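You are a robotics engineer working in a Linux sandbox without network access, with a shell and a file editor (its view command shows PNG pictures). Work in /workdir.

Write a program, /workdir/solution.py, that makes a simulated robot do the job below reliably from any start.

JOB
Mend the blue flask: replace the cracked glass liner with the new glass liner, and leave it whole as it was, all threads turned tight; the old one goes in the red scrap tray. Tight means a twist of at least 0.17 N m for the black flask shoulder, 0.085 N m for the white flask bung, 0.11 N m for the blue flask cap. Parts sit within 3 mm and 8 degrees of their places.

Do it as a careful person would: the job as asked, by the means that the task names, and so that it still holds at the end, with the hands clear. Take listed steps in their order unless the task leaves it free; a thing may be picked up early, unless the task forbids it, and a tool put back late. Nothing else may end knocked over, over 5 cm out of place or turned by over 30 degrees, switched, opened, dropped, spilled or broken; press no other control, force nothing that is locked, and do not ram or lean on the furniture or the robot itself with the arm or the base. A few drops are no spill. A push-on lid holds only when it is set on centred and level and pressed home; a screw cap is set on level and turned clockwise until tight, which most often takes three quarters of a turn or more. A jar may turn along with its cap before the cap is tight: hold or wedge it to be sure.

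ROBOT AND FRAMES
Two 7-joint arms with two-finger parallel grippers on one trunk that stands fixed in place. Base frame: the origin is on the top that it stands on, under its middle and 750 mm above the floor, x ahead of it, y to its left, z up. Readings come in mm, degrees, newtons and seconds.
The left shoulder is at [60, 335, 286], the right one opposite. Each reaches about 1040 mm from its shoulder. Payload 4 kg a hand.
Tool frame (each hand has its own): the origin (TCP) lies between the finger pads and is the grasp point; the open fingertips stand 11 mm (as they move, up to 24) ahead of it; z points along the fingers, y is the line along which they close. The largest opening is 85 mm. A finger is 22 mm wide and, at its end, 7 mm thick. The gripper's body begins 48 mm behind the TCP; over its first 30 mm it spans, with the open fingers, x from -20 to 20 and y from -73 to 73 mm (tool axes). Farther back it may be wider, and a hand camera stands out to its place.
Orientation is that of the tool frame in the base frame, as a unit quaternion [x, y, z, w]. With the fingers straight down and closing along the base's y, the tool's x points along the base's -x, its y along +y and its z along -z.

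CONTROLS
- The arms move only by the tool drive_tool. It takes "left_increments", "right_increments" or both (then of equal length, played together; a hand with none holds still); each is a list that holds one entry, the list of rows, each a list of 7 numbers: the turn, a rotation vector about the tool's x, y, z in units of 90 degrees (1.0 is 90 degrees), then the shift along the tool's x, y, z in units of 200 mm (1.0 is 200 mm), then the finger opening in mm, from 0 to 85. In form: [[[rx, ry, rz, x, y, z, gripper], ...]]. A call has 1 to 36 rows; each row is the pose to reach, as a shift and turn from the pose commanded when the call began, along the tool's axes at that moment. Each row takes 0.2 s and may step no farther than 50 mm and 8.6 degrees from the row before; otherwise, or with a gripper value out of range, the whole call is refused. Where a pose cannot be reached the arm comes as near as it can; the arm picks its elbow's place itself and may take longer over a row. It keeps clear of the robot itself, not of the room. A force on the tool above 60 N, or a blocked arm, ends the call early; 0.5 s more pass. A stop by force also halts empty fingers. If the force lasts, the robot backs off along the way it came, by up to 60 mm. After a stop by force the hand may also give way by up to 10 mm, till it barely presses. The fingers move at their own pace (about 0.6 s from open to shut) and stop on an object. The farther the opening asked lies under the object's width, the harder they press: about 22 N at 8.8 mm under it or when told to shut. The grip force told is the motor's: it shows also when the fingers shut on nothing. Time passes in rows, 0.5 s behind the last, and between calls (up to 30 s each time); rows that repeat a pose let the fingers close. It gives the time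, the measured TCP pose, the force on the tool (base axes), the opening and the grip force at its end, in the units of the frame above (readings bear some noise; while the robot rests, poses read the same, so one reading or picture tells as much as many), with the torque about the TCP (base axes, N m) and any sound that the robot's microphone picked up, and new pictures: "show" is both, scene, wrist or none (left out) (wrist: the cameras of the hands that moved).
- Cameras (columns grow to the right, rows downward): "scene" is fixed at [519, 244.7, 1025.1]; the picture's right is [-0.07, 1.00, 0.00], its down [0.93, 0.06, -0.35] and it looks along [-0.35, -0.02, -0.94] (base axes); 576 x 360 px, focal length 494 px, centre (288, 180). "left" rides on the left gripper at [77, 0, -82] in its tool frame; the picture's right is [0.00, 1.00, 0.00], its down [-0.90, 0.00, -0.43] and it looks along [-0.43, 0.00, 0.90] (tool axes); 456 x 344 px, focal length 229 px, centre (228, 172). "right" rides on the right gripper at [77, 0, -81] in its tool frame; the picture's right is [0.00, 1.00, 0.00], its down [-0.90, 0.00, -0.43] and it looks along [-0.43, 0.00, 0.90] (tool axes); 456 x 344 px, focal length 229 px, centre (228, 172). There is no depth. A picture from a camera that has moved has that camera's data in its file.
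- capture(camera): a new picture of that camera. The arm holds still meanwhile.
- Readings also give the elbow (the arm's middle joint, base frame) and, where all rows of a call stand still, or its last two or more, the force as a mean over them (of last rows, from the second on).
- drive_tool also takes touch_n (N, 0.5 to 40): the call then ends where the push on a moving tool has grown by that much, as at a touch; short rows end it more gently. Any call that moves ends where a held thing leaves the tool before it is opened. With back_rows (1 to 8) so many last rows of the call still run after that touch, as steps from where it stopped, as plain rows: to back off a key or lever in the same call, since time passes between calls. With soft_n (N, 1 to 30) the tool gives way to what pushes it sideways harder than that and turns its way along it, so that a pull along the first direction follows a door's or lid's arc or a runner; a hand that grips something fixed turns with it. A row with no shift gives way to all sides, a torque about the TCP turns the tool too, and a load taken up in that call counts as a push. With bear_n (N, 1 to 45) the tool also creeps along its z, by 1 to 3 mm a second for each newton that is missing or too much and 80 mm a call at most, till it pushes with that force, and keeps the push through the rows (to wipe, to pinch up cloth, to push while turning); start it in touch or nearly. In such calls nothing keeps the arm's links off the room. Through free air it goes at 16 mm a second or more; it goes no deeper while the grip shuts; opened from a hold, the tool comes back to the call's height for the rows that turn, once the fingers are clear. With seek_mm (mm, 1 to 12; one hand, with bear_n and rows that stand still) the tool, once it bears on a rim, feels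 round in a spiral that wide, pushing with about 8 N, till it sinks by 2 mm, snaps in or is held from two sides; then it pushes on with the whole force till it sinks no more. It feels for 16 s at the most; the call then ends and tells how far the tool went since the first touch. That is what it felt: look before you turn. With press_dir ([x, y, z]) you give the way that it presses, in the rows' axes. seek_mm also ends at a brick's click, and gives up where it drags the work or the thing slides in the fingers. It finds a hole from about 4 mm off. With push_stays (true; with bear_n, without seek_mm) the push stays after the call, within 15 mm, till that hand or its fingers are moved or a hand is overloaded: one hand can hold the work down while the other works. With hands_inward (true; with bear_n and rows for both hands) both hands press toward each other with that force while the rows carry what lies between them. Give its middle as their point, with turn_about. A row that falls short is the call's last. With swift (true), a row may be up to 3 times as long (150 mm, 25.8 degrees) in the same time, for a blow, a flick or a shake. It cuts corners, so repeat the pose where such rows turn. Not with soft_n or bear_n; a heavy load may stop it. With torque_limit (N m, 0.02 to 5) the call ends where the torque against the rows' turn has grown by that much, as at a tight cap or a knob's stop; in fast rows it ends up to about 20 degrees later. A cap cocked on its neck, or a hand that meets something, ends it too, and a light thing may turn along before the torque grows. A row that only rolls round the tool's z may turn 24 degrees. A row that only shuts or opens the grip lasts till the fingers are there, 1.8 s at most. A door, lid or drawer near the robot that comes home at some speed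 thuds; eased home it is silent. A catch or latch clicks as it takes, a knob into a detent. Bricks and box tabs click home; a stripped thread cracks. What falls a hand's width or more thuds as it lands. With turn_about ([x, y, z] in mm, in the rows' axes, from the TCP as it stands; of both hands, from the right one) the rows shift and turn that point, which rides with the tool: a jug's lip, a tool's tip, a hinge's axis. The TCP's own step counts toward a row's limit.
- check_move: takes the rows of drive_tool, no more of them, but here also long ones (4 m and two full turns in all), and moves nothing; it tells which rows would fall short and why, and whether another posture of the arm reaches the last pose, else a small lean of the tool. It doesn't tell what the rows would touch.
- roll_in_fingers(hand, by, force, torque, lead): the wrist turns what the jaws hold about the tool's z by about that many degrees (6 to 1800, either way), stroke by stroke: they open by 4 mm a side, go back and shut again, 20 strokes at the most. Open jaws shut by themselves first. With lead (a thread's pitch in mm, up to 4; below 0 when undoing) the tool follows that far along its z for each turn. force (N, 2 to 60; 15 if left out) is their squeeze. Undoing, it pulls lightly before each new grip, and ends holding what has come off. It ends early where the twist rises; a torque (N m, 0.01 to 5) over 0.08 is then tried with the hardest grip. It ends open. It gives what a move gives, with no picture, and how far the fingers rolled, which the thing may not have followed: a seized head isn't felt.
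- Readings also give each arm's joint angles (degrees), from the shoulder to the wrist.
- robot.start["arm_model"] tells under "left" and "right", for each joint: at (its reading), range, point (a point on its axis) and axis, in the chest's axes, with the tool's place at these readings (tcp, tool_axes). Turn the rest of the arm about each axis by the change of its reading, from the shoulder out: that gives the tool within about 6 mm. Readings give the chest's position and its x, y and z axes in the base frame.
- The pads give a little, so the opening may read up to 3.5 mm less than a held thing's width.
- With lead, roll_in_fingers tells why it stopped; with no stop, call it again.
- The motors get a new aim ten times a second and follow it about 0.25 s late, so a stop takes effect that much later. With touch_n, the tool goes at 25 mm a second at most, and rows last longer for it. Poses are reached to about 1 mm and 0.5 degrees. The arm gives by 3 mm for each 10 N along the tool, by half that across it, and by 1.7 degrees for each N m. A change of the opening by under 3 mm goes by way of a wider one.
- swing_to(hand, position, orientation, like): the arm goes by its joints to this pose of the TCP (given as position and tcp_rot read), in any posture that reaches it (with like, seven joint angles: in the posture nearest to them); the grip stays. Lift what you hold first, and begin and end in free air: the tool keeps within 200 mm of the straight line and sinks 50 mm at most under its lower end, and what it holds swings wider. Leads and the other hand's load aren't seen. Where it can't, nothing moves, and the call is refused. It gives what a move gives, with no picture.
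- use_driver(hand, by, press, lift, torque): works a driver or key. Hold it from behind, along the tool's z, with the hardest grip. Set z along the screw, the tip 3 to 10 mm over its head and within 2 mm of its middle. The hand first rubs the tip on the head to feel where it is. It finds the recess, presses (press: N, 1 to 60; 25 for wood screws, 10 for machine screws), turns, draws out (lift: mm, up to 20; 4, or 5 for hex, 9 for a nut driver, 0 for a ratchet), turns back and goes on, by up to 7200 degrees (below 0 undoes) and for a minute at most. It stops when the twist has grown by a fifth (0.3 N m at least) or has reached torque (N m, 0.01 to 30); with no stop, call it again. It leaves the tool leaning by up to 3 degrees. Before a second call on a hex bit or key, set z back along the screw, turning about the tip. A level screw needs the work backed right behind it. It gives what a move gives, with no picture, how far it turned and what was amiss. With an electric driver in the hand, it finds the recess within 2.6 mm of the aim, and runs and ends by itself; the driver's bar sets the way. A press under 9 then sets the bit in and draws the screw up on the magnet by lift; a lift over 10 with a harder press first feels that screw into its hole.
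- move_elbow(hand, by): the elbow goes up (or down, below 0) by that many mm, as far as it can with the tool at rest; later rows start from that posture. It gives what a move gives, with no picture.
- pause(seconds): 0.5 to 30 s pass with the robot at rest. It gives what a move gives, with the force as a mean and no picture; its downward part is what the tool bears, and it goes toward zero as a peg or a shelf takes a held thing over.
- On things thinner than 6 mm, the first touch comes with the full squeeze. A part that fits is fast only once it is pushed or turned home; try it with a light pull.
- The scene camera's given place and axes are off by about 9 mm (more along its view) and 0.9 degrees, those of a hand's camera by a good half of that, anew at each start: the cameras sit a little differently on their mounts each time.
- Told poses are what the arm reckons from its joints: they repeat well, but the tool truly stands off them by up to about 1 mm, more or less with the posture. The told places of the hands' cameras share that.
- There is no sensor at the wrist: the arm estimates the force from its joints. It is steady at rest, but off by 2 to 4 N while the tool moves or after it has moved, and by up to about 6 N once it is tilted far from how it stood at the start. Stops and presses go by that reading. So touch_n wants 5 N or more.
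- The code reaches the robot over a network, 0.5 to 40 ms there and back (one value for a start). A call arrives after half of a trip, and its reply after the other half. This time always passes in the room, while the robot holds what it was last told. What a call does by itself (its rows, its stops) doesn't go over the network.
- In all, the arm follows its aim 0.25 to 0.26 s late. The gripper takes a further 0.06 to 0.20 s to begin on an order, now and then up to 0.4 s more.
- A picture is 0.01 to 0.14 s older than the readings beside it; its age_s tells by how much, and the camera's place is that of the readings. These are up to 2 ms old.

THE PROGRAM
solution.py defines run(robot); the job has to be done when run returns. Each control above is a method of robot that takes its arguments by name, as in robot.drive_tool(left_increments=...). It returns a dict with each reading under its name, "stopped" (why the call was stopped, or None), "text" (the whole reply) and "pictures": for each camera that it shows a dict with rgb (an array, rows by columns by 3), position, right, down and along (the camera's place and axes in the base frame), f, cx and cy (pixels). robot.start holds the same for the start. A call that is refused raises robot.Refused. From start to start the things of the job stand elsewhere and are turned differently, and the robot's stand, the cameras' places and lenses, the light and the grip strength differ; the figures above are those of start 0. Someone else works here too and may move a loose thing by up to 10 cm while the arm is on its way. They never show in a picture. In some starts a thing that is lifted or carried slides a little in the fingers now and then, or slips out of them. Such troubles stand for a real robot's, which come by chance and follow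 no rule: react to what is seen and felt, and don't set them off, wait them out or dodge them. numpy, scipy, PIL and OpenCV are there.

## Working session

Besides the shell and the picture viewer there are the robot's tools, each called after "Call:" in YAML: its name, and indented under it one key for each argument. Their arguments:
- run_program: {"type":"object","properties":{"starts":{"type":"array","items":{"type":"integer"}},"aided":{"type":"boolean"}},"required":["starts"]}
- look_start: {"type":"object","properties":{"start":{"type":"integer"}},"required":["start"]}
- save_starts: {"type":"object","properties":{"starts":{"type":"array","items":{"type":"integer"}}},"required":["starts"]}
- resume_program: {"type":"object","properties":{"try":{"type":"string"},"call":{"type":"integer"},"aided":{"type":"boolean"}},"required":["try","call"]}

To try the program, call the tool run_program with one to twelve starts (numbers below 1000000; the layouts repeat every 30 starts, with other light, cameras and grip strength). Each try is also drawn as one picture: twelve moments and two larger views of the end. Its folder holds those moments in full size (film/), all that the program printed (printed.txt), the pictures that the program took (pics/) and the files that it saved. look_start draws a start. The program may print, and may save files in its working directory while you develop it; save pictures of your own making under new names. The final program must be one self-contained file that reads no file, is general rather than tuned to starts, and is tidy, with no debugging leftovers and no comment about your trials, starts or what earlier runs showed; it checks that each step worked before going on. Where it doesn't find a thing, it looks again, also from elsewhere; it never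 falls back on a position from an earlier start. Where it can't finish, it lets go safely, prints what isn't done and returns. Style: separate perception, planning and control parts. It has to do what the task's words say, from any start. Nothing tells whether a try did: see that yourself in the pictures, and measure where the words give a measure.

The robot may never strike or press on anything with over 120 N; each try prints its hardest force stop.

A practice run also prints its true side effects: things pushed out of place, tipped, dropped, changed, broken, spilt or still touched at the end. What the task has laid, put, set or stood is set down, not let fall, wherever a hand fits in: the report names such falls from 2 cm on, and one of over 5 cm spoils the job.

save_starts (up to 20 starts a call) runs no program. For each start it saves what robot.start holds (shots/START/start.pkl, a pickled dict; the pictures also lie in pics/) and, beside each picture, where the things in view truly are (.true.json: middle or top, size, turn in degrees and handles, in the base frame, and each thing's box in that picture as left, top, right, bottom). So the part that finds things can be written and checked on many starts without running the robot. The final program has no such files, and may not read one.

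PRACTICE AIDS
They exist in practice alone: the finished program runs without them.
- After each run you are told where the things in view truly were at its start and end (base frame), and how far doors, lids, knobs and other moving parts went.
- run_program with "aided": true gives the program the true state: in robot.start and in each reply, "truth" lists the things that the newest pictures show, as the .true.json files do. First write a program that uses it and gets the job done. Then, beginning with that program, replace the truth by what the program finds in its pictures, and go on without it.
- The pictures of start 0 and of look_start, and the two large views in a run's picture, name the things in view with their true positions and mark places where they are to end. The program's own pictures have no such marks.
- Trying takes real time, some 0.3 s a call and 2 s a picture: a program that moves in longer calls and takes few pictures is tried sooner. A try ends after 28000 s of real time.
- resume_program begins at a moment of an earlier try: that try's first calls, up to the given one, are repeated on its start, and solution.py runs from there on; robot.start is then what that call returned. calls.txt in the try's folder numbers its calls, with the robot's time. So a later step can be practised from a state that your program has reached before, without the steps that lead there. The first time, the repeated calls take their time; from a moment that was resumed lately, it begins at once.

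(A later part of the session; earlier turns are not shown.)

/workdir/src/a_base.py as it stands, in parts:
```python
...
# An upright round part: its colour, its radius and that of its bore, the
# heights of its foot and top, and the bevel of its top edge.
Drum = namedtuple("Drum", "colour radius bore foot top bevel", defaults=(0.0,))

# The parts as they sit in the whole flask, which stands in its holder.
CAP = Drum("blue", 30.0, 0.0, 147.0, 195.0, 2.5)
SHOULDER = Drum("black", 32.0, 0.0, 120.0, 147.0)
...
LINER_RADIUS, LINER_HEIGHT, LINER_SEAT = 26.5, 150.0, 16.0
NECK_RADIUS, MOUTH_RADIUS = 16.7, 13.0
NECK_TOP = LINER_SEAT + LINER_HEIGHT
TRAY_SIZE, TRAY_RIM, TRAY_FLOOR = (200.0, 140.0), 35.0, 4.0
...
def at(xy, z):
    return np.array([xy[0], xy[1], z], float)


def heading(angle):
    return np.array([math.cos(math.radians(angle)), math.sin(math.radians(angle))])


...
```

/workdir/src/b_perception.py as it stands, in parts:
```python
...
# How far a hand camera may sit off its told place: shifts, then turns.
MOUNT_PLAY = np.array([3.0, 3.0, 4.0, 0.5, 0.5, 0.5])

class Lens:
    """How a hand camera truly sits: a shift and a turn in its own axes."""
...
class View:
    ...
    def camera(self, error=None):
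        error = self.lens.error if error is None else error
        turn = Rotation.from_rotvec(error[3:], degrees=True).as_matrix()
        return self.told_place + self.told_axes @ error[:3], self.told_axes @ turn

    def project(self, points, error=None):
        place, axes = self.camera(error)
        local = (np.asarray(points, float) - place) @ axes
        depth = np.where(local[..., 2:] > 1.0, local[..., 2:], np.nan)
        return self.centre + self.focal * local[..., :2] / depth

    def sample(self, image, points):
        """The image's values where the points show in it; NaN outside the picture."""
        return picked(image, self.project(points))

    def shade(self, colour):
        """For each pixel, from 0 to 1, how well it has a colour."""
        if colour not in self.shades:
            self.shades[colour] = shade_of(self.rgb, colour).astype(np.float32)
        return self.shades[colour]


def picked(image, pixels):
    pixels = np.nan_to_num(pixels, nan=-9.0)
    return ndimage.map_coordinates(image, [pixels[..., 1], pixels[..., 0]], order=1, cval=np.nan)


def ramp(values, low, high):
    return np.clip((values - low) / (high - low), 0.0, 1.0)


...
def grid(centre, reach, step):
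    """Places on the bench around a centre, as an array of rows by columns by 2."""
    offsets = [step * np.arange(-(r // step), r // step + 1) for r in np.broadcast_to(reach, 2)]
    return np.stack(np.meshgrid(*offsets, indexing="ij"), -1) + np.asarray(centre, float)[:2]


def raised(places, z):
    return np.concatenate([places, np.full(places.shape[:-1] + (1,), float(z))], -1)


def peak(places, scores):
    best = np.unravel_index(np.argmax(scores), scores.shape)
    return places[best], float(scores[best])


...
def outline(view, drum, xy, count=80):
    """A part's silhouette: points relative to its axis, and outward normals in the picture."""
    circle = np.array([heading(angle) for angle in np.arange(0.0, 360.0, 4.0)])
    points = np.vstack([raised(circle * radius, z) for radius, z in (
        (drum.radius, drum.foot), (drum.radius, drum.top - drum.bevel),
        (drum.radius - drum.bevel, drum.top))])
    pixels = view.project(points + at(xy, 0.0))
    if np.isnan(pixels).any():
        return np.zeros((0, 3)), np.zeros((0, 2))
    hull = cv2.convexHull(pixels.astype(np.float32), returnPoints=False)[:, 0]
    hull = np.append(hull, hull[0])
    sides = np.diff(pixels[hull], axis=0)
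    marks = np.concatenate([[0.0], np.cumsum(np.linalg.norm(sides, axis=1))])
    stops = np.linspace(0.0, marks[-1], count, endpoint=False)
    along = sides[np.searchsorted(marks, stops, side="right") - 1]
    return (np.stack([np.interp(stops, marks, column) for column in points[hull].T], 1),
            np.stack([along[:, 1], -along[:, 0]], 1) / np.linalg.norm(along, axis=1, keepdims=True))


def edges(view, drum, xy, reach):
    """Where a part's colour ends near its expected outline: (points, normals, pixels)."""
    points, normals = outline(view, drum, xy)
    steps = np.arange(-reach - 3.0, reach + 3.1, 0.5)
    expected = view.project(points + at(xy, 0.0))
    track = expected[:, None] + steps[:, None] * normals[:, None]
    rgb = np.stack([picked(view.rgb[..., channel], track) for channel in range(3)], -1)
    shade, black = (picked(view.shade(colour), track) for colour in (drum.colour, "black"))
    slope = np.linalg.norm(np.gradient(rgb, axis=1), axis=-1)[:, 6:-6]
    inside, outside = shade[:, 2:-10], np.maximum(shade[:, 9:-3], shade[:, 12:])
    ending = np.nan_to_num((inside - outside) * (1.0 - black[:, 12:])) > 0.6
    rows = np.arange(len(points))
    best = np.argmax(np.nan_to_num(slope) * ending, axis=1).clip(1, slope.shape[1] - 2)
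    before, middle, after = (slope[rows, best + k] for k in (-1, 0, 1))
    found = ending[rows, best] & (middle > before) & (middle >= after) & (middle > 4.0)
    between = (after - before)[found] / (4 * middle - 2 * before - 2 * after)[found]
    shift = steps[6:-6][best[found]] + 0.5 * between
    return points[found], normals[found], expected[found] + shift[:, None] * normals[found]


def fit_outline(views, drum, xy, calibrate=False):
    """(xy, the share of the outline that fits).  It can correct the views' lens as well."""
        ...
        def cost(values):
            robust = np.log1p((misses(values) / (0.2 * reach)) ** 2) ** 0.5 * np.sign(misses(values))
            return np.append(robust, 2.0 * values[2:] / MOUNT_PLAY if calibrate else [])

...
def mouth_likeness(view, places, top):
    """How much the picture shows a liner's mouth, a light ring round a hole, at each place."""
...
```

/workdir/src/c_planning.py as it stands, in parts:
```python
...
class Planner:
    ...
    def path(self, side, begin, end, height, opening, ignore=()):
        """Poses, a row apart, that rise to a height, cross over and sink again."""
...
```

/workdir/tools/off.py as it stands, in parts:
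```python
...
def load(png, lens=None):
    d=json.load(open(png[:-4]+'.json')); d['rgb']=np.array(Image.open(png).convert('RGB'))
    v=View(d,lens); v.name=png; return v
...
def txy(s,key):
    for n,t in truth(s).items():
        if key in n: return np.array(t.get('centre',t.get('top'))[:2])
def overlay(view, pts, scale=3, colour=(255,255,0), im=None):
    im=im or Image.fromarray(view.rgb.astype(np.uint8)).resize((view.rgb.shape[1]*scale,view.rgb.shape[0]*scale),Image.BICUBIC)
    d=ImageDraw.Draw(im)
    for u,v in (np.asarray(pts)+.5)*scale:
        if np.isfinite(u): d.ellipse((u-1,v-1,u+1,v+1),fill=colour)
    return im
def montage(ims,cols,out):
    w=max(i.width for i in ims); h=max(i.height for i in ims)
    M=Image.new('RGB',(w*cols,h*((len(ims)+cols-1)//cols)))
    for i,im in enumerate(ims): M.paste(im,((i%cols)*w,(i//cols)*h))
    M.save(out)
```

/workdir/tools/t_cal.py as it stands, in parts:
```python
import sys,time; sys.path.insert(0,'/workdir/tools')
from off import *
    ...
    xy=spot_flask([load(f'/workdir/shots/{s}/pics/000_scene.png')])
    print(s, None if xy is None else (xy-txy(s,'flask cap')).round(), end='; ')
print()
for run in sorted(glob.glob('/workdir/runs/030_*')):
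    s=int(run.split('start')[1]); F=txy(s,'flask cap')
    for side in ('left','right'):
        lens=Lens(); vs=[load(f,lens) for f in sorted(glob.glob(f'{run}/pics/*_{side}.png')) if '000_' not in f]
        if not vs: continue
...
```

View /workdir/view/a.png

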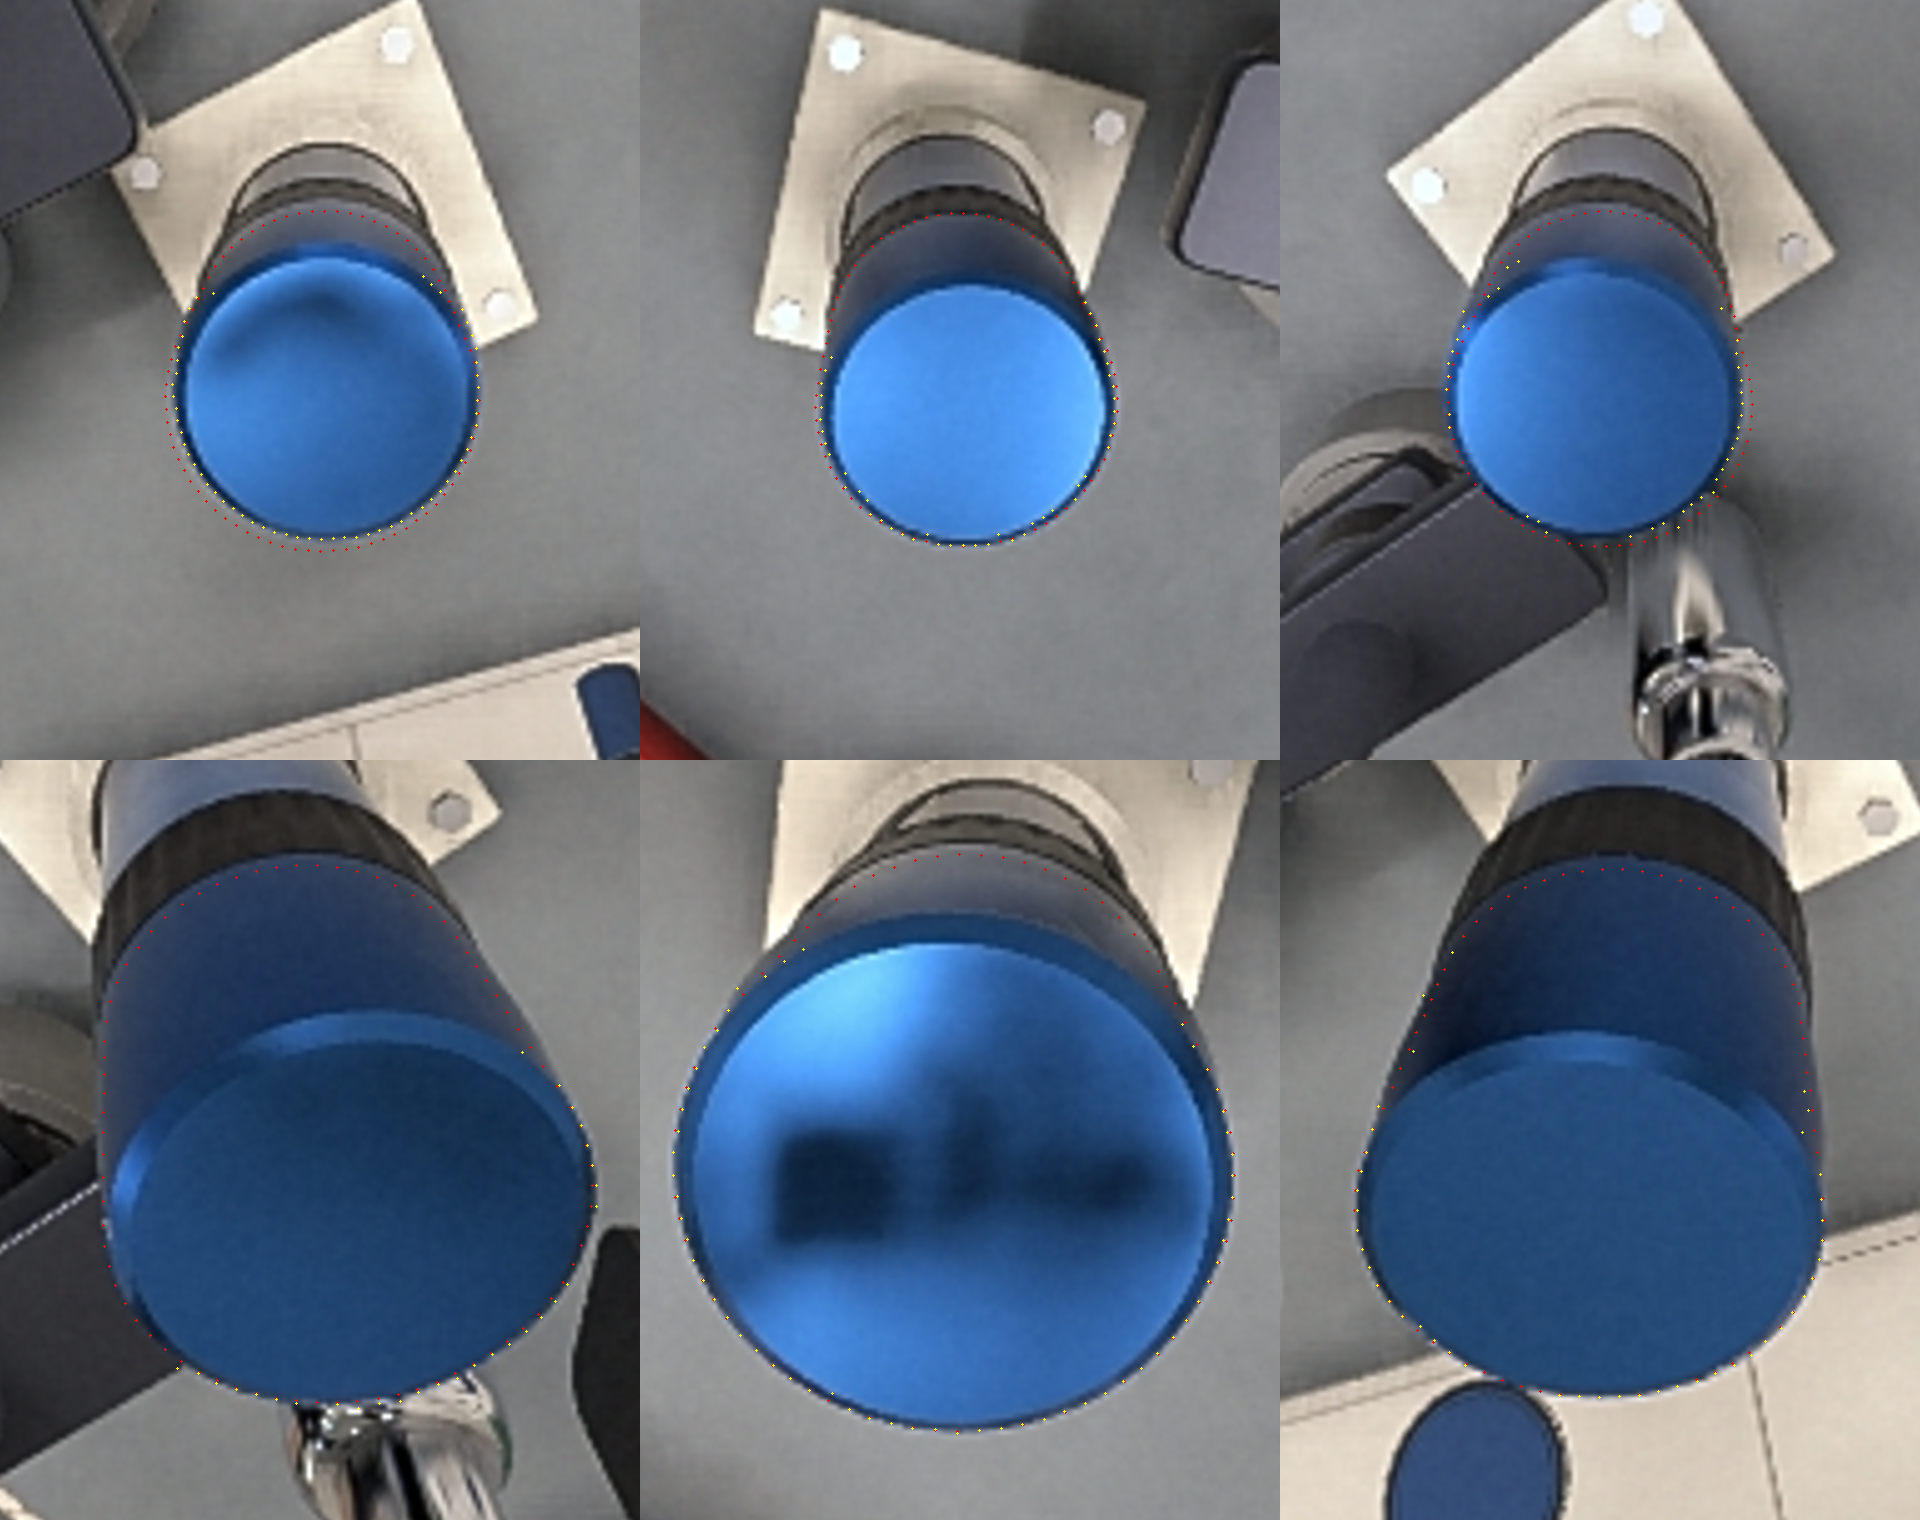

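```bash
cd /workdir && cat > tools/t_model.py <<'E'
import sys,time; sys.path.insert(0,'/workdir/tools')
from off import *
sets=[]
for run in sorted(glob.glob('/workdir/runs/030_*')):
    s=int(run.split('start')[1]); F=txy(s,'flask cap')
    for side in ('left','right'):
        lens=Lens(); vs=[load(f,lens) for f in sorted(glob.glob(f'{run}/pics/*_{side}.png')) if '000_' not in f]
        if len(vs)<6: continue
        data=[]
        for v in vs:
            xy=F.copy()
            for _ in range(3): xy,sh=fit_outline([v],CAP,xy)
            p,n,px=edges(v,CAP,xy,4.)
            data.append((v,p,n,px))
        sets.append((s,side,F,data))
def proj(v,P,err,fs,k1):
    place,axes=v.camera(err); L=(P-place)@axes; u=L[:,:2]/L[:,2:]
    return v.centre+v.focal*(1+fs)*u*(1+k1*(u**2).sum(1,keepdims=True))
def run(free, per=()):
    names=['dr','dz','fs','k1','bias','taper']
    def res(x, split=False):
        g=dict.fromkeys(names,0.); g.update(zip(free,x[:len(free)])); out=[]; pri=[]; i=len(free)
        for s,side,F,data in sets:
            xy=F+x[i:i+2]; err=x[i+2:i+8]; h=dict(g); h.update(zip(per,x[i+8:i+8+len(per)])); i+=8+len(per)
            pri.append(0.5*err/MOUNT_PLAY); pri.append(x[i-8-len(per):i-6-len(per)]*0.5)
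            for v,p,n,px in data:
                q=p.copy(); r=np.hypot(q[:,0],q[:,1]); q[:,:2]*=((r+h['dr']+h['taper']*(195-q[:,2])/48)/r)[:,None]; q[:,2]+=h['dz']
                out.append(((proj(v,q+at(xy,0),err,h['fs'],h['k1'])-px)*n).sum(1)+h['bias'])
        return out if split else np.concatenate(out+pri)
    x0=np.zeros(len(free)+(8+len(per))*len(sets))
    r=optimize.least_squares(res,x0,loss='soft_l1',f_scale=0.3,x_scale='jac')
    o=res(r.x,True); print(free,per,r.x[:len(free)].round(3),'cost',round(r.cost,1),'mad',np.median(np.abs(np.concatenate(o))).round(3))
    return r.x[len(free):].reshape(len(sets),-1)
np.set_printoptions(suppress=True,linewidth=200)
for fr in ([],['dr'],['dz'],['bias'],['k1'],['fs'],['dr','dz','bias'],['dr','dz','bias','k1','fs','taper']): X=run(fr)
print(X.round(2))
print(run(['dr','dz','bias','taper'],['k1','fs']).round(3))
E
python3 tools/t_model.py
```

```text
[] () [] cost 262.9 mad 0.535
['dr'] () [-1.595] cost 137.6 mad 0.226
['dz'] () [-1.841] cost 262.8 mad 0.535
['bias'] () [-1.671] cost 155.5 mad 0.31
['k1'] () [0.204] cost 230.2 mad 0.438
['fs'] () [-0.034] cost 255.2 mad 0.544
['dr', 'dz', 'bias'] () [-1.464  5.416 -0.164] cost 136.9 mad 0.227
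['dr', 'dz', 'bias', 'k1', 'fs', 'taper'] () [-1.664  5.827  0.326 -0.006 -0.006 -1.932] cost 117.3 mad 0.227
[[ -0.16  -0.98  -1.45   1.05   7.56  -0.35   0.21   0.09]
 [ -0.25  -1.52   6.87  -1.25  -1.07   0.17  -0.52  -0.27]
 [  0.03  -0.22  -2.86  -0.51   6.12   0.45  -0.75  -0.  ]
 [  1.4   -0.81  -2.26  -1.91 -14.69  -0.29   0.03   0.34]
 [ -0.24   0.93   0.66   7.3  -11.4    0.32  -0.4    0.47]
 [  1.88   0.01  -3.12  -0.64  -3.26  -0.21  -0.25   0.18]]
['dr', 'dz', 'bias', 'taper'] ['k1', 'fs'] [-1.985  6.675  0.838 -2.005] cost 111.7 mad 0.216
[[ -0.225  -0.962  -1.461   1.344   9.9    -0.421   0.21    0.116  -0.006  -0.028]
 [ -0.083  -1.644   6.44   -0.804   0.786   0.151  -0.388  -0.472   0.016  -0.027]
 [  0.112  -0.31   -3.012  -0.625   7.42    0.277  -0.721  -0.087  -0.045  -0.018]
 [  1.387  -0.883  -2.175  -1.907 -13.522  -0.436   0.002   0.386  -0.005  -0.019]
 [  0.584   0.274   0.182  11.346 -23.593   0.883  -0.191   0.133  -0.013   0.032]
 [  2.056  -0.066  -3.116  -0.471  -2.783  -0.319  -0.238   0.227   0.071  -0.025]]
```

```bash
cd /workdir && python3 - <<'E'
s=open('src/a_base.py').read()
s=s.replace('''heights of its foot and top, and the bevel of its top edge.
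Drum = namedtuple("Drum", "colour radius bore foot top bevel", defaults=(0.0,))''','''heights of its foot and top, its taper and the bevel of its top edge.
Drum = namedtuple("Drum", "colour radius bore foot top taper bevel", defaults=(0.0, 0.0))''')
s=s.replace('147.0, 195.0, 2.5)','147.0, 195.0, 1.5, 2.5)')
open('src/a_base.py','w').write(s)
s=open('src/b_perception.py').read()
s=s.replace('''        (drum.radius, drum.foot), (drum.radius, drum.top - drum.bevel),
        (drum.radius - drum.bevel, drum.top))])''','''        (drum.radius, drum.foot), (drum.radius - drum.taper, drum.top - drum.bevel),
        (drum.radius - drum.taper - drum.bevel, drum.top))])''')
s=s.replace('''    shade, black = (picked(view.shade(colour), track) for colour in (drum.colour, "black"))''','''    shade = picked(view.shade(drum.colour), track)''')
s=s.replace("np.nan_to_num((inside - outside) * (1.0 - black[:, 12:])) > 0.6","np.nan_to_num(inside - outside) > 0.6")
s=s.replace("[3.0, 3.0, 4.0, 0.5, 0.5, 0.5]","[3.5, 3.5, 9.0, 0.4, 0.4, 0.4]")
s=s.replace("2.0 * values[2:] / MOUNT_PLAY","values[2:] / MOUNT_PLAY")
open('src/b_perception.py','w').write(s)
s=open('tools/t_model.py').read()
s=s.replace("names=['dr','dz','fs','k1','bias','taper']","names=['dr','dz','fs','k1','bias','taper','dzf']")
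s=s.replace("q[:,2]+=h['dz']","q[:,2]+=h['dz']+h['dzf']*(192.5-q[:,2]).clip(0)/45.5")
s=s[:s.index('for fr in')]+'''for fr in ([],['dr'],['dr','taper'],['dr','taper','dzf'],['dr','taper','dzf','bias']): X=run(fr)
print(X.round(2))
'''
open('tools/t_model.py','w').write(s)
E
python3 tools/t_model.py; python3 tools/t_cal.py
```

```text
[] () [] cost 270.5 mad 0.275
['dr'] () [-0.089] cost 269.9 mad 0.276
['dr', 'taper'] () [ 0.064 -0.745] cost 260.9 mad 0.336
['dr', 'taper', 'dzf'] () [ 0.185 -2.194 -4.89 ] cost 230.0 mad 0.293
['dr', 'taper', 'dzf', 'bias'] () [ 0.045 -2.231 -4.824  0.162] cost 229.8 mad 0.296
[[-0.42 -0.66  0.26 -1.39  8.87 -0.28 -0.31  0.72]
 [-0.32 -1.54  6.66 -4.    2.39  0.13 -0.46 -0.32]
 [ 0.17 -0.11 -2.61 -2.26  8.9   0.64 -0.78 -0.3 ]
 [ 1.5  -0.55 -2.5  -3.49 -9.15 -0.12  0.11  0.18]
 [ 1.48  0.1  -1.45  3.23 -8.7  -0.04  0.13 -0.44]
 [ 1.8   0.13 -3.11 -3.59  0.31 -0.3  -0.25  0.31]]

0 left 3 coarse [-2. -4.] 1.74 3: [ 0.2  -0.41] 0.53 [ 1.79 -6.   -5.66  0.34  0.21  0.07] 6: [ 0.18 -0.42] 0.53 [ 1.97 -5.98 -5.47  0.35  0.17  0.04] 0.1
    single: [[0.1, 0.0], [-0.0, -0.0], [-0.5, 0.5]]
0 right 3 coarse [-2.  0.] 2.9 3: [-0.85 -0.48] 0.76 [-0.69 -0.46  4.29  0.19 -0.15 -0.04] 6: [-0.85 -0.48] 0.76 [-0.69 -0.46  4.29  0.19 -0.15 -0.04] 0.1
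    single: [[-0.1, -0.2], [0.2, 0.3], [-0.1, -0.1]]
1 left 6 coarse [2. 0.] 2.68 3: [-0.05 -1.07] 0.5 [-6.500e-01 -4.200e-01  1.203e+01 -8.000e-02  1.000e-02  2.000e-02] 6: [-0.18 -1.  ] 0.6 [-1.47 -1.43 11.78 -0.35  0.22 -0.03] 0.2
    single: [[0.1, -0.2], [0.1, 0.0], [0.5, 0.5], [0.1, -0.2], [0.0, 0.1], [-0.3, 0.2]]
1 right 6 coarse [-2.  0.] 2.15 3: [-0.4  -1.59] 0.57 [ 3.69 -3.06  2.61  0.35  0.22  0.05] 6: [-0.33 -1.57] 0.59 [ 6.77 -4.    2.61  0.16 -0.49 -0.3 ] 0.2
    single: [[0.7, -0.8], [-0.1, 0.1], [0.1, 0.1], [-0.0, -0.0], [-0.0, -0.1], [0.1, 0.1]]
16 left 6 coarse [2. 0.] 2.3 3: [ 0.18 -0.29] 0.64 [-4.27 -4.21  9.93  0.15 -0.4  -0.13] 6: [ 0.11 -0.26] 0.61 [-3.07 -3.52  9.97  0.32 -0.69 -0.14] 0.2
    single: [[-0.1, 0.0], [-0.0, 0.1], [0.1, -0.1], [0.1, 0.2], [-0.1, 0.1], [0.1, -0.2]]
16 right 6 coarse [2. 0.] 2.16 3: [ 1.66 -0.66] 0.48 [-2.21 -3.07 -8.48  0.04  0.05  0.08] 6: [ 1.49 -0.62] 0.56 [-2.39 -3.48 -9.29 -0.07  0.07  0.27] 0.2
    single: [[-0.1, -0.0], [0.1, 0.0], [0.2, -0.1], [-0.2, -0.0], [0.1, 0.0], [-0.1, 0.1]]
20 left 6 coarse [2. 4.] 2.25 3: [ 0.83 -0.11] 0.63 [-0.33  3.09 -8.98 -0.06 -0.15 -0.1 ] 6: [ 0.56 -0.05] 0.53 [-0.78  3.52 -8.85  0.01 -0.08  0.08] 0.2
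    single: [[-0.1, -0.0], [0.0, 0.2], [0.1, -0.3], [0.0, 0.3], [-0.0, -0.0], [0.0, -0.1]]
20 right 6 coarse [2. 0.] 2.18 3: [ 2.25 -0.15] 0.48 [-3.49 -1.81 -0.03  0.09 -0.14  0.01] 6: [1.67 0.18] 0.55 [-3.16 -3.95  0.01 -0.36 -0.23  0.21] 0.2
    single: [[0.4, -0.7], [0.7, 0.0], [0.7, -0.3], [-0.1, 0.1], [-0.2, -0.0], [-0.0, 0.1]]
```

View /workdir/view/a.png

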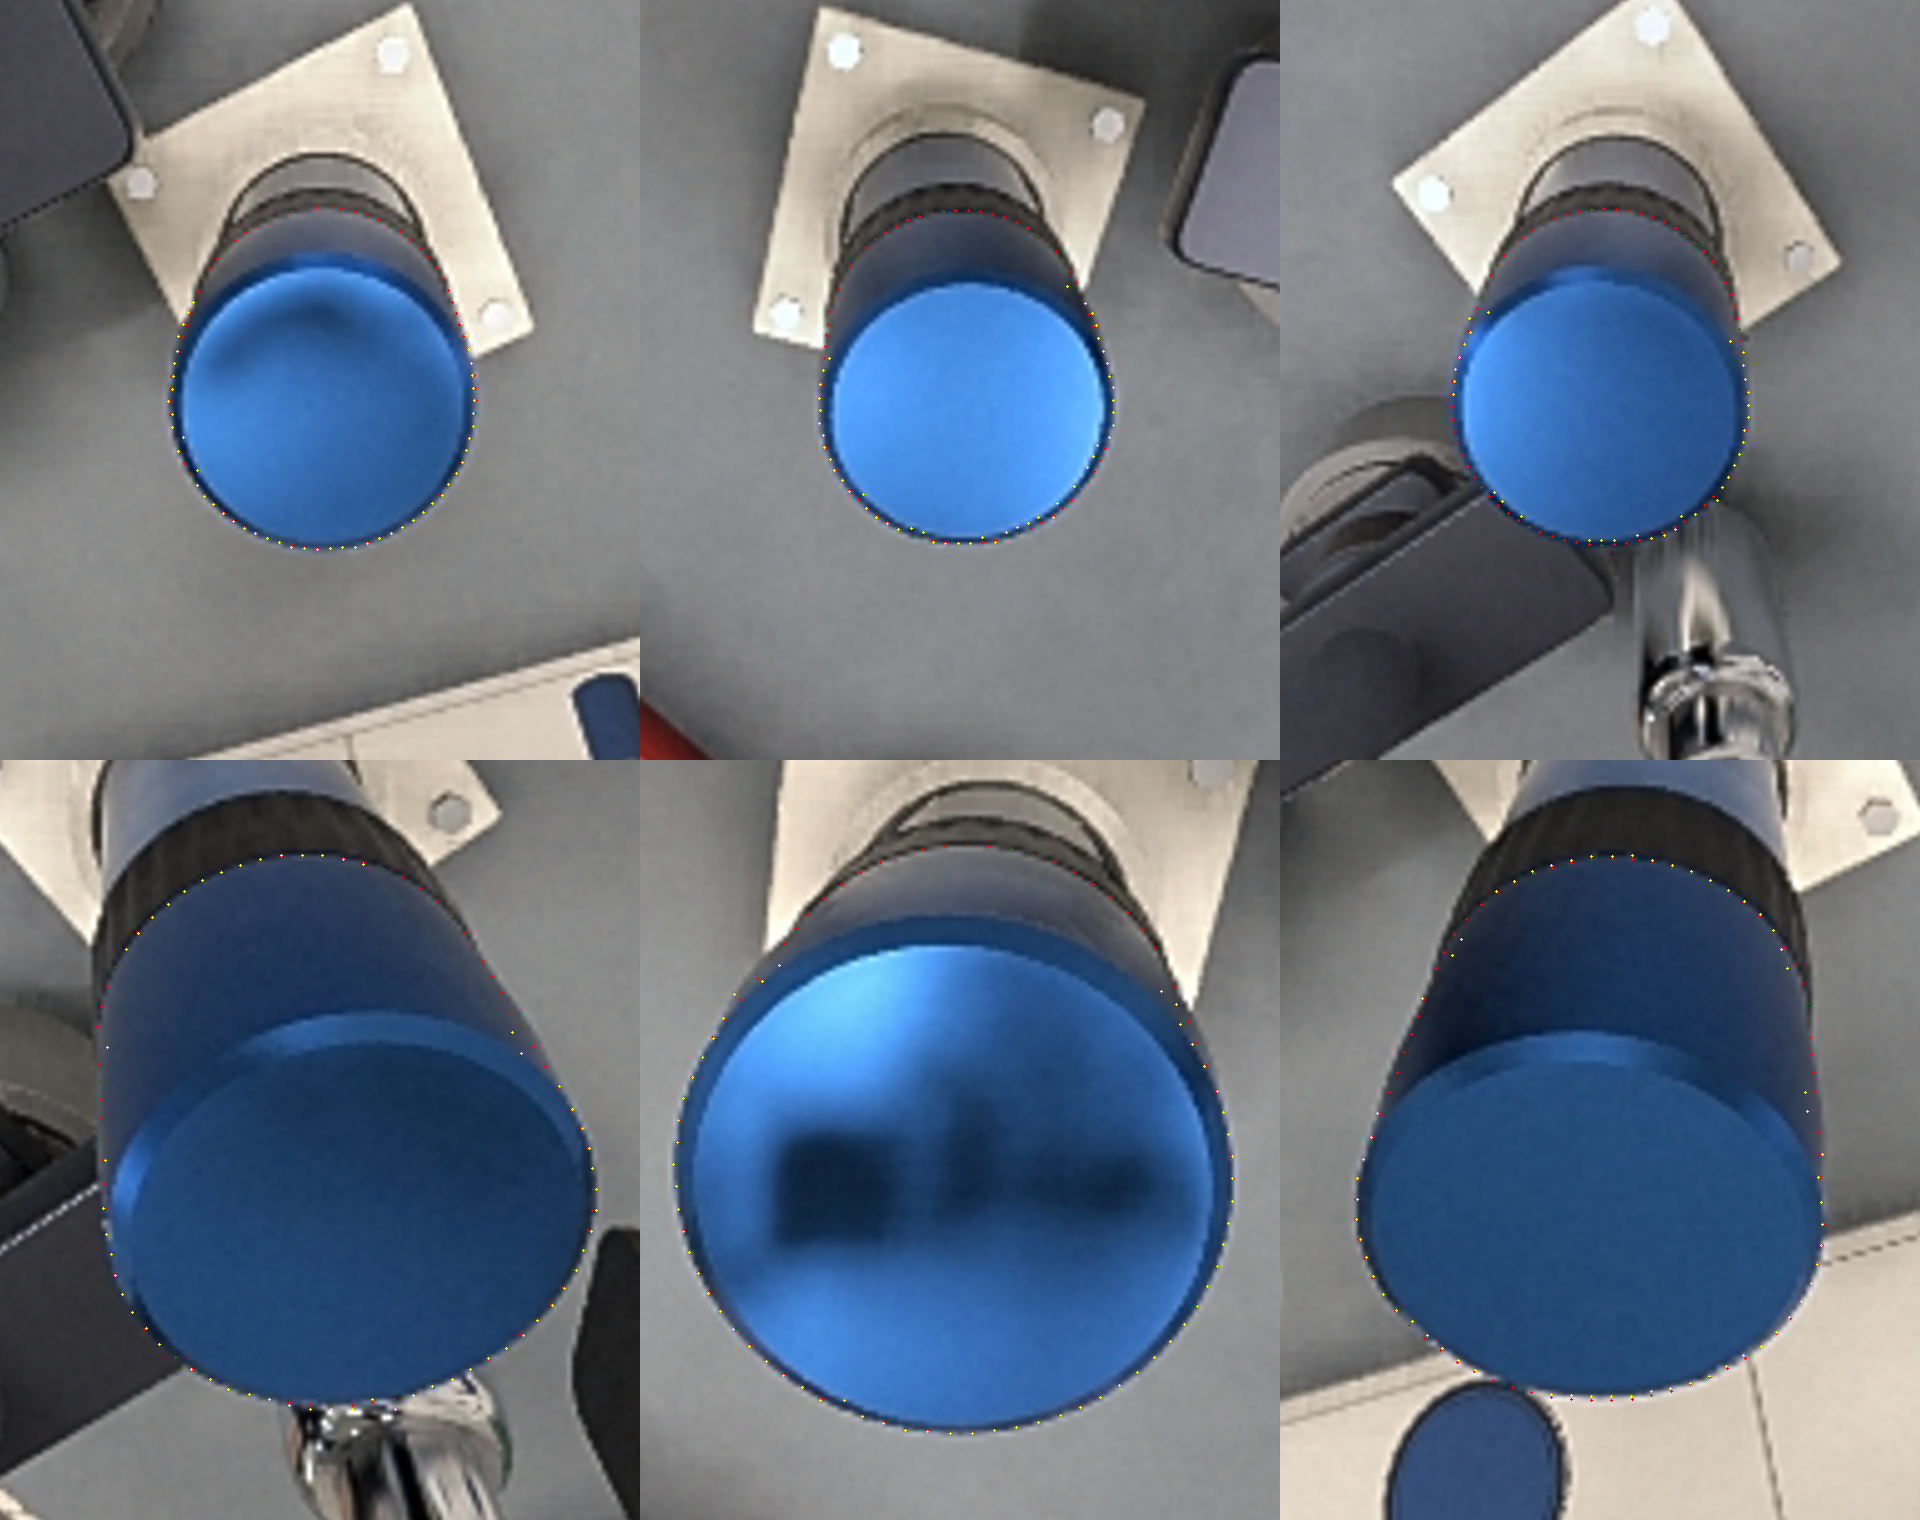

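```bash
cd /workdir && cat > tools/t_mouth.py <<'E'
import sys,time; sys.path.insert(0,'/workdir/tools')
from off import *
np.set_printoptions(suppress=True,linewidth=200)
ims=[]
for run in sorted(glob.glob('/workdir/runs/030_*')):
    s=int(run.split('start')[1]); F=txy(s,'flask cap'); N=txy(s,'new glass')
    for side in ('left','right'):
        lens=Lens(); vs=[load(f,lens) for f in sorted(glob.glob(f'{run}/pics/*_{side}.png')) if '000_' not in f]
        if not vs: continue
        xy,sh=fit_outline(vs,CAP,F,True)
        P=grid(F,(250,400),1.0); t=time.time()
        M=[mouth_likeness(v,P,150.) for v in vs]
        near=np.linalg.norm(P-N,axis=-1)<6
        print(s,side,'true',[round(float(m[near].max()),2) for m in M],'false',[round(float(m[~near].max()),2) for m in M], [ (peak(P,m*near)[0]-N).tolist() for m in M], round(time.time()-t,1))
        S=sum(ndimage.maximum_filter(np.clip(m-0.2,0,1),3) for m in M)
        print('     sum true',S[near].max().round(2),'false',S[~near].max().round(2), peak(P,S*~near)[0])
        for v in vs:
            c=v.project(at(N,150))
            if np.isfinite(c).all() and 0<c[0]<456 and 0<c[1]<344:
                pts=np.vstack([v.project(raised(N+xy-F+r*np.array([heading(a) for a in range(0,360,30)]),150)) for r in (13,16.7)])
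                c=(c*5).astype(int); ims.append(overlay(v,pts,5).crop((c[0]-150,c[1]-150,c[0]+150,c[1]+150)))
montage(ims[:30],6,'/workdir/view/a.png')
E
python3 tools/t_mouth.py
```

```text
0 left true [0.74, 0.51, 0.61] false [0.3, 0.78, 0.34] [[0.0, -1.0], [2.0, -4.0], [-1.0, -2.0]] 0.3
     sum true 1.23 false 0.58 [-48.  32.]
0 right true [0.77, 0.74, 0.33] false [0.33, 0.82, 0.54] [[-2.0, -1.0], [-2.0, 0.0], [-1.0, -1.0]] 0.3
     sum true 1.23 false 0.94 [-50.  21.]
1 left true [0.58, 0.67, 0.8, 0.75, 0.0, 0.7] false [0.32, 0.39, 0.35, 0.74, 0.35, 0.36] [[1.0, 0.0], [2.0, 0.0], [0.0, -1.0], [1.0, -1.0], [-4.0, -1.0], [0.0, 0.0]] 0.6
     sum true 2.51 false 0.55 [-42.  20.]
1 right true [0.66, 0.81, 0.56, 0.02, 0.75, 0.63] false [0.39, 0.75, 0.53, 0.38, 0.7, 0.29] [[2.0, -1.0], [1.0, -1.0], [0.0, 0.0], [4.0, 4.0], [2.0, -1.0], [3.0, -1.0]] 0.6
     sum true 2.39 false 0.73 [ 81. -75.]
16 left true [0.64, 0.0, 0.79, 0.38, 0.0, 0.48] false [0.31, 0.32, 0.34, 0.29, 0.34, 0.29] [[1.0, 1.0], [5.0, -1.0], [1.0, 1.0], [2.0, 2.0], [0.0, 3.0], [1.0, 1.0]] 0.6
     sum true 1.49 false 0.21 [ 175. -334.]
16 right true [0.13, 0.77, 0.6, 0.62, 0.44, 0.0] false [0.34, 0.32, 0.36, 0.35, 0.3, 0.37] [[4.0, 3.0], [3.0, 0.0], [2.0, 1.0], [1.0, 1.0], [3.0, 1.0], [1.0, 3.0]] 0.6
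     sum true 1.63 false 0.47 [ 175. -334.]
20 left true [0.0, 0.0, 0.62, 0.0, 0.0, 0.0] false [0.37, 0.51, 0.38, 0.28, 0.28, 0.28] [[-4.0, -2.0], [-131.0, -155.0], [1.0, 0.0], [5.0, 2.0], [-131.0, -155.0], [-131.0, -155.0]] 0.6
     sum true 0.42 false 0.31 [ 408. -167.]
20 right true [0.0, 0.49, 0.0, 0.0, 0.13, 0.0] false [0.51, 0.77, 0.52, 0.36, 0.34, 0.34] [[-131.0, -155.0], [1.0, 0.0], [4.0, -4.0], [-4.0, 4.0], [2.0, 5.0], [-131.0, -155.0]] 0.6
     sum true 0.29 false 0.57 [-44. -33.]
```

View /workdir/view/a.png

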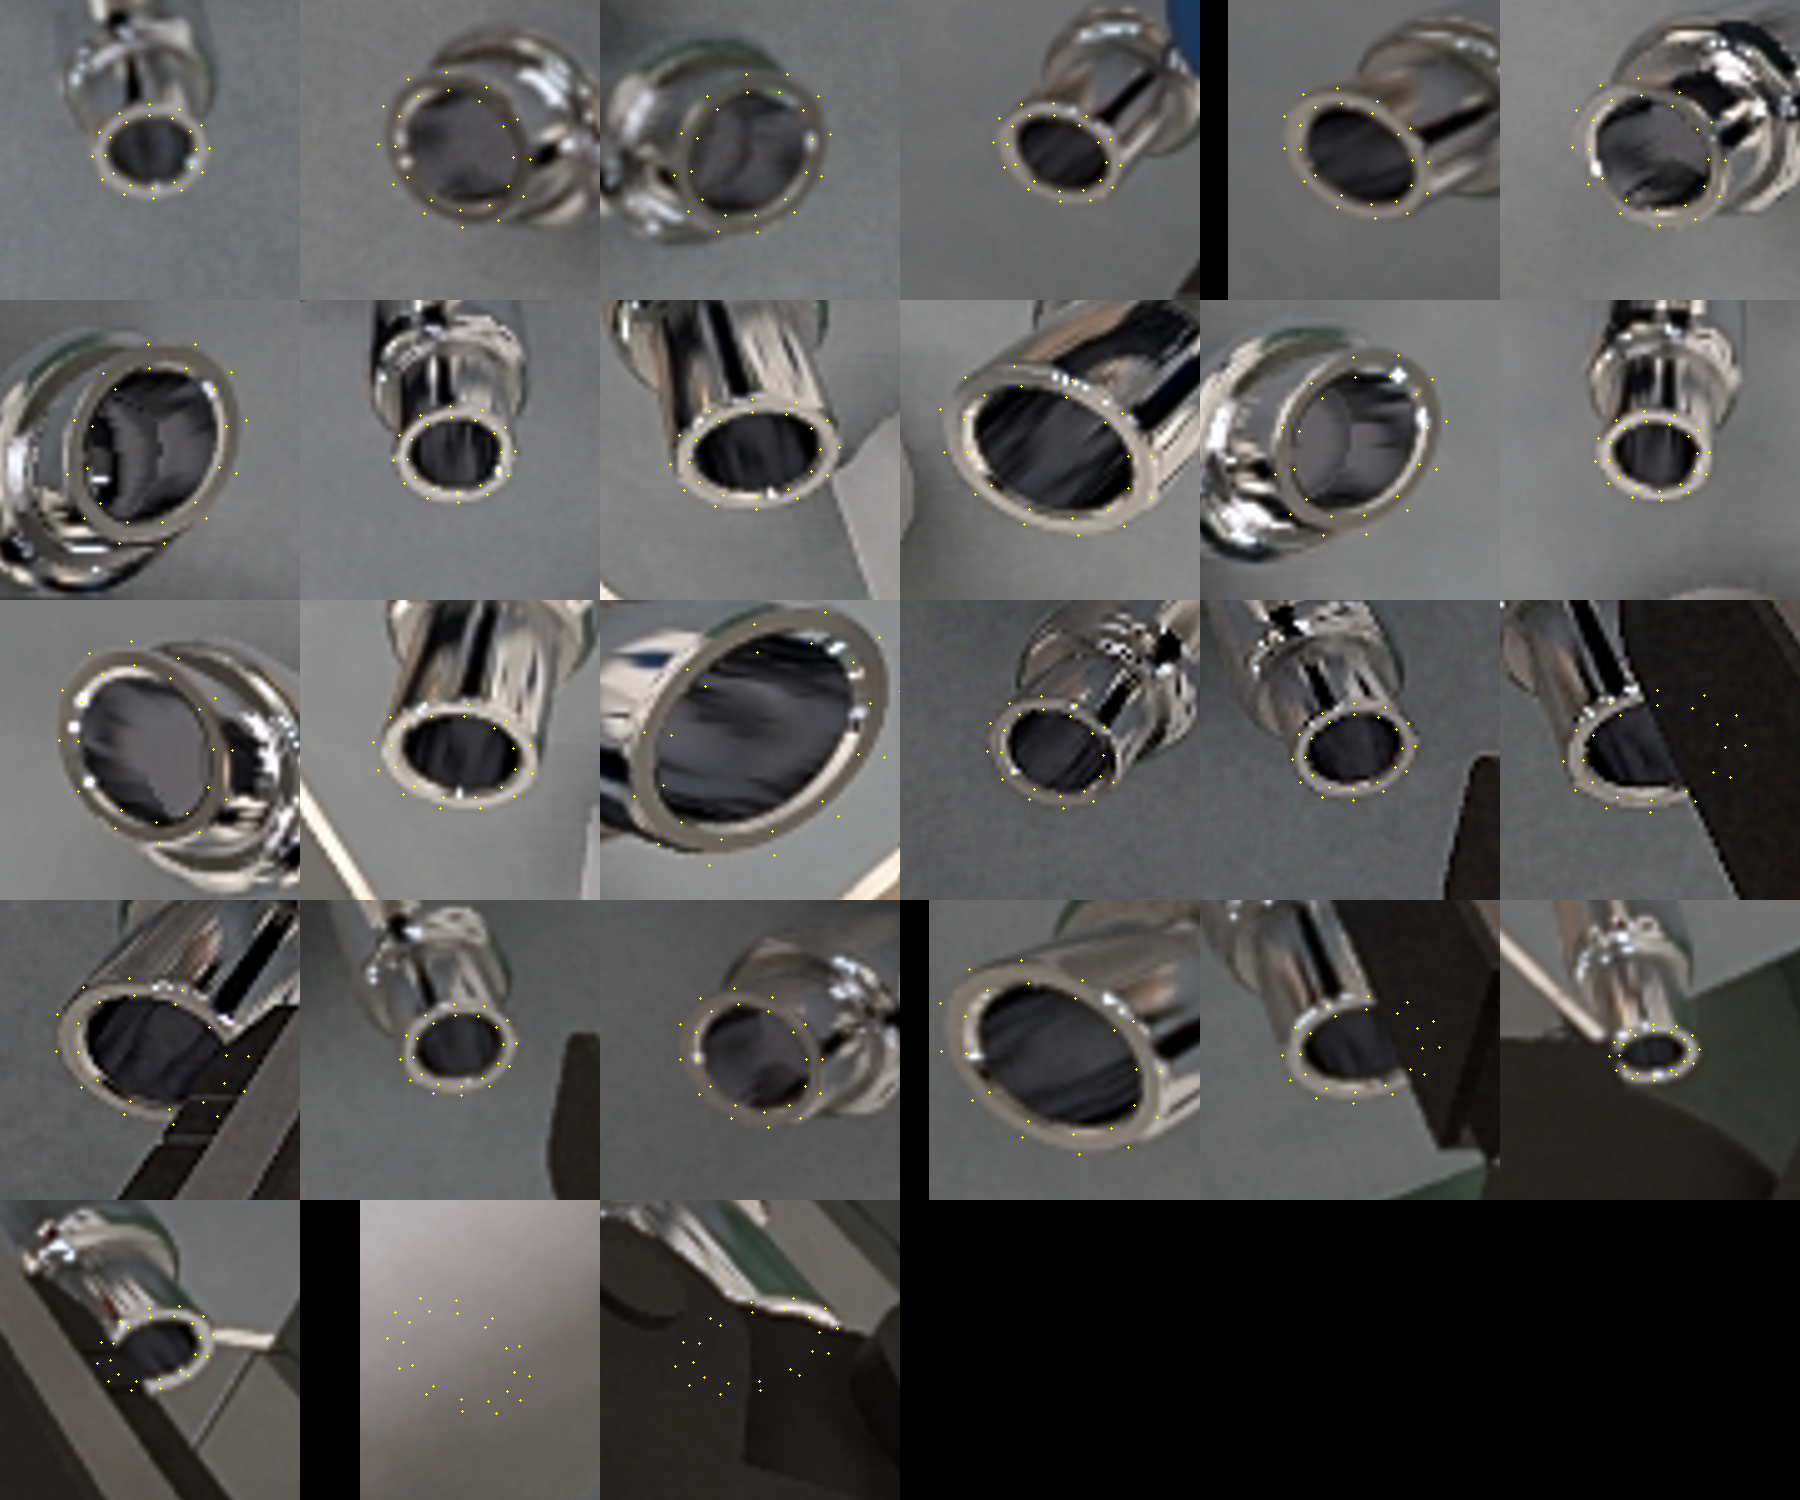

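```bash
cd /workdir && cat >> src/b_perception.py <<'E'


def spot_liner(views, around, reach, elsewhere):
    """The rough place of a liner that stands on the bench, clear of some posts, or None."""
    places = grid(around, reach, 1.0)
    votes = sum(ndimage.maximum_filter(ramp(mouth_likeness(view, places, LINER_HEIGHT), 0.3, 0.6), 5)
                for view in views)
    for post in elsewhere:
        votes[np.linalg.norm(places - post.xy, axis=-1) < post.radius + LINER_RADIUS - 5.0] = 0.0
    place, count = peak(places, ndimage.uniform_filter(votes, 3))
    return place if count > 1.15 else None


def locate_mouth(view, top, around, reach):
    """The exact place of a liner's mouth at a height, or None."""
    places = grid(around, reach + 25.0, 0.25)
    near = np.linalg.norm(places - around, axis=-1) <= reach
    place, likeness = peak(places, mouth_likeness(view, places, top) * near)
    return place if likeness > 0.4 else None


def tray_floor(views, around, reach):
    """(places, depth): how far each place lies inside the red tray, in mm."""
    places = grid(around, reach, 3.0)
    depth = np.zeros(places.shape[:2])
    for view in views:
        red = cv2.morphologyEx(np.uint8(view.shade("red") > 0.5), cv2.MORPH_OPEN, np.ones((5, 5)))
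        outlines = cv2.findContours(red, cv2.RETR_EXTERNAL, cv2.CHAIN_APPROX_SIMPLE)[0]
        if not outlines:
            continue
        largest = max(map(cv2.contourArea, outlines))
        pieces = [piece for piece in outlines if cv2.contourArea(piece) >= 0.2 * largest]
        whole = cv2.fillConvexPoly(np.zeros(red.shape, np.float32), cv2.convexHull(np.vstack(pieces)), 1.0)
        inside = np.all([view.sample(whole, raised(places, z)) > 0.5 for z in (0.0, TRAY_RIM)], 0)
        if red.sum() > 0.4 * whole.sum():
            depth = np.maximum(depth, 3.0 * ndimage.distance_transform_edt(np.pad(inside, 1))[1:-1, 1:-1])
    return places, depth


def spot_tray(views, around, reach):
    """The place where a liner stands farthest from the tray's walls, or None."""
    places, depth = tray_floor(views, around, reach)
    if depth.max() < LINER_RADIUS + 15.0:
        return None
    return places[depth >= depth.max() - 4.0].mean(0)


def bare_bench(view):
    """For each pixel, whether it shows the plain grey bench."""
    smooth = cv2.GaussianBlur(view.rgb, (0, 0), 1.2)
    light = smooth.mean(-1)
    plain = ((np.ptp(smooth, axis=-1) < 0.10 * light + 3.0)
             & (ndimage.morphological_gradient(light, 5) < 0.12 * light + 2.0) & (light > 45.0))
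    if not plain.any():
        return plain.astype(np.float32)
    usual = np.median(light[plain])
    return (plain & (light > 0.55 * usual) & (light < 1.45 * usual)).astype(np.float32)


def clutter_of(views, around):
    """What stands on the bench, as rows of x, y, radius and height.

    A point is empty where the bare bench shows through it in two pictures.
    """
    step, levels = 12.0, np.arange(0.0, 300.0, 15.0)
    places = grid((230.0, around[1]), (330.0, 720.0), step)
    clear = np.zeros(levels.shape + places.shape[:2])
    for view in views:
        bench = bare_bench(view)
        clear += [view.sample(bench, raised(places, z)) > 0.5 for z in levels]
    clear[-1] = 2
    heights = levels[np.argmax(clear >= 2, 0)]
    return np.column_stack([places[heights > 0], np.full(np.sum(heights > 0), step / 2),
                            heights[heights > 0]])
E
python3 - <<'E'
s=open('/workdir/src/a_base.py').read()
s=s.replace("NECK_RADIUS, MOUTH_RADIUS = 16.7, 13.0","NECK_RADIUS, MOUTH_RADIUS = 16.2, 13.0")
s=s.replace('''# The parts as they sit''','''# The room that something takes up on the bench.
Post = namedtuple("Post", "xy radius top")

# The parts as they sit''')
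open('/workdir/src/a_base.py','w').write(s)
E
cat > tools/t_map.py <<'E'
import sys,time; sys.path.insert(0,'/workdir/tools')
from off import *
np.set_printoptions(suppress=True,linewidth=200)
ims=[]
for run in sorted(glob.glob(sys.argv[1])):
    s=int(run.split('start')[1]); F=txy(s,'flask cap'); N=txy(s,'new glass'); T=txy(s,'scrap'); V=[]
    for side in ('left','right'):
        lens=Lens(); vs=[load(f,lens) for f in sorted(glob.glob(f'{run}/pics/*_{side}.png')) if '000_' not in f][:6]
        if not vs: continue
        xy,sh=fit_outline(vs,CAP,F,True); V+=vs
    t=time.time()
    n=spot_liner(V,(200,F[1]),(250,450),[Post(np.array([-45.,0]),60,0),Post(F,32,0)]); t1=time.time()
    tr=spot_tray(V,(200,F[1]),(250,500)); t2=time.time()
    C=clutter_of(V,F); print(s,N,n,T,tr,len(C),round(t1-t,1),round(t2-t1,1),round(time.time()-t2,1))
    im=Image.new('RGB',(1440//2,660//2),(255,255,255)); d=ImageDraw.Draw(im)
    def P(p): return ((p[1]-F[1]+720)/2,(p[0]+100)/2)
    for c in C:
        u,v=P(c); g=int(220-c[3]*.75); d.rectangle((u-3,v-3,u+3,v+3),fill=(g,g,255 if c[3]<50 else g))
    for p,col in ((F,'blue'),(N,'green'),(tr,'red'),((60,330),'orange'),((60,-330),'orange'),((0,0),'orange')):
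        if p is not None: u,v=P(p); d.ellipse((u-10,v-10,u+10,v+10),outline=col,width=2)
    d.text((3,3),str(s),fill='yellow'); ims.append(im)
    ims.append(Image.fromarray(np.uint8(np.hstack([v.rgb*(0.4+0.6*bare_bench(v)[...,None])+[0,60,0]*bare_bench(v)[...,None] for v in V[1:5:2]]).clip(0,255))))
montage(ims,2,'/workdir/view/a.png')
E
python3 tools/t_map.py '/workdir/runs/030_*'
```

```text
0 [202. 464.] [202. 462.] [153.  47.] [153.25316456  43.92405063] 4349 1.3 0.2 0.2
1 [ 76. -71.] [ 78. -72.] [250. 355.] [247.625   354.40625] 4067 2.6 0.3 0.4
16 [ 169. -334.] [ 171. -333.] None [178.4         88.55714286] 3889 2.5 0.4 0.4
20 [  56. -545.] [ 407. -167.] [ 174. -104.] [ 175.08 -104.52] 3886 2.5 0.4 0.4
```

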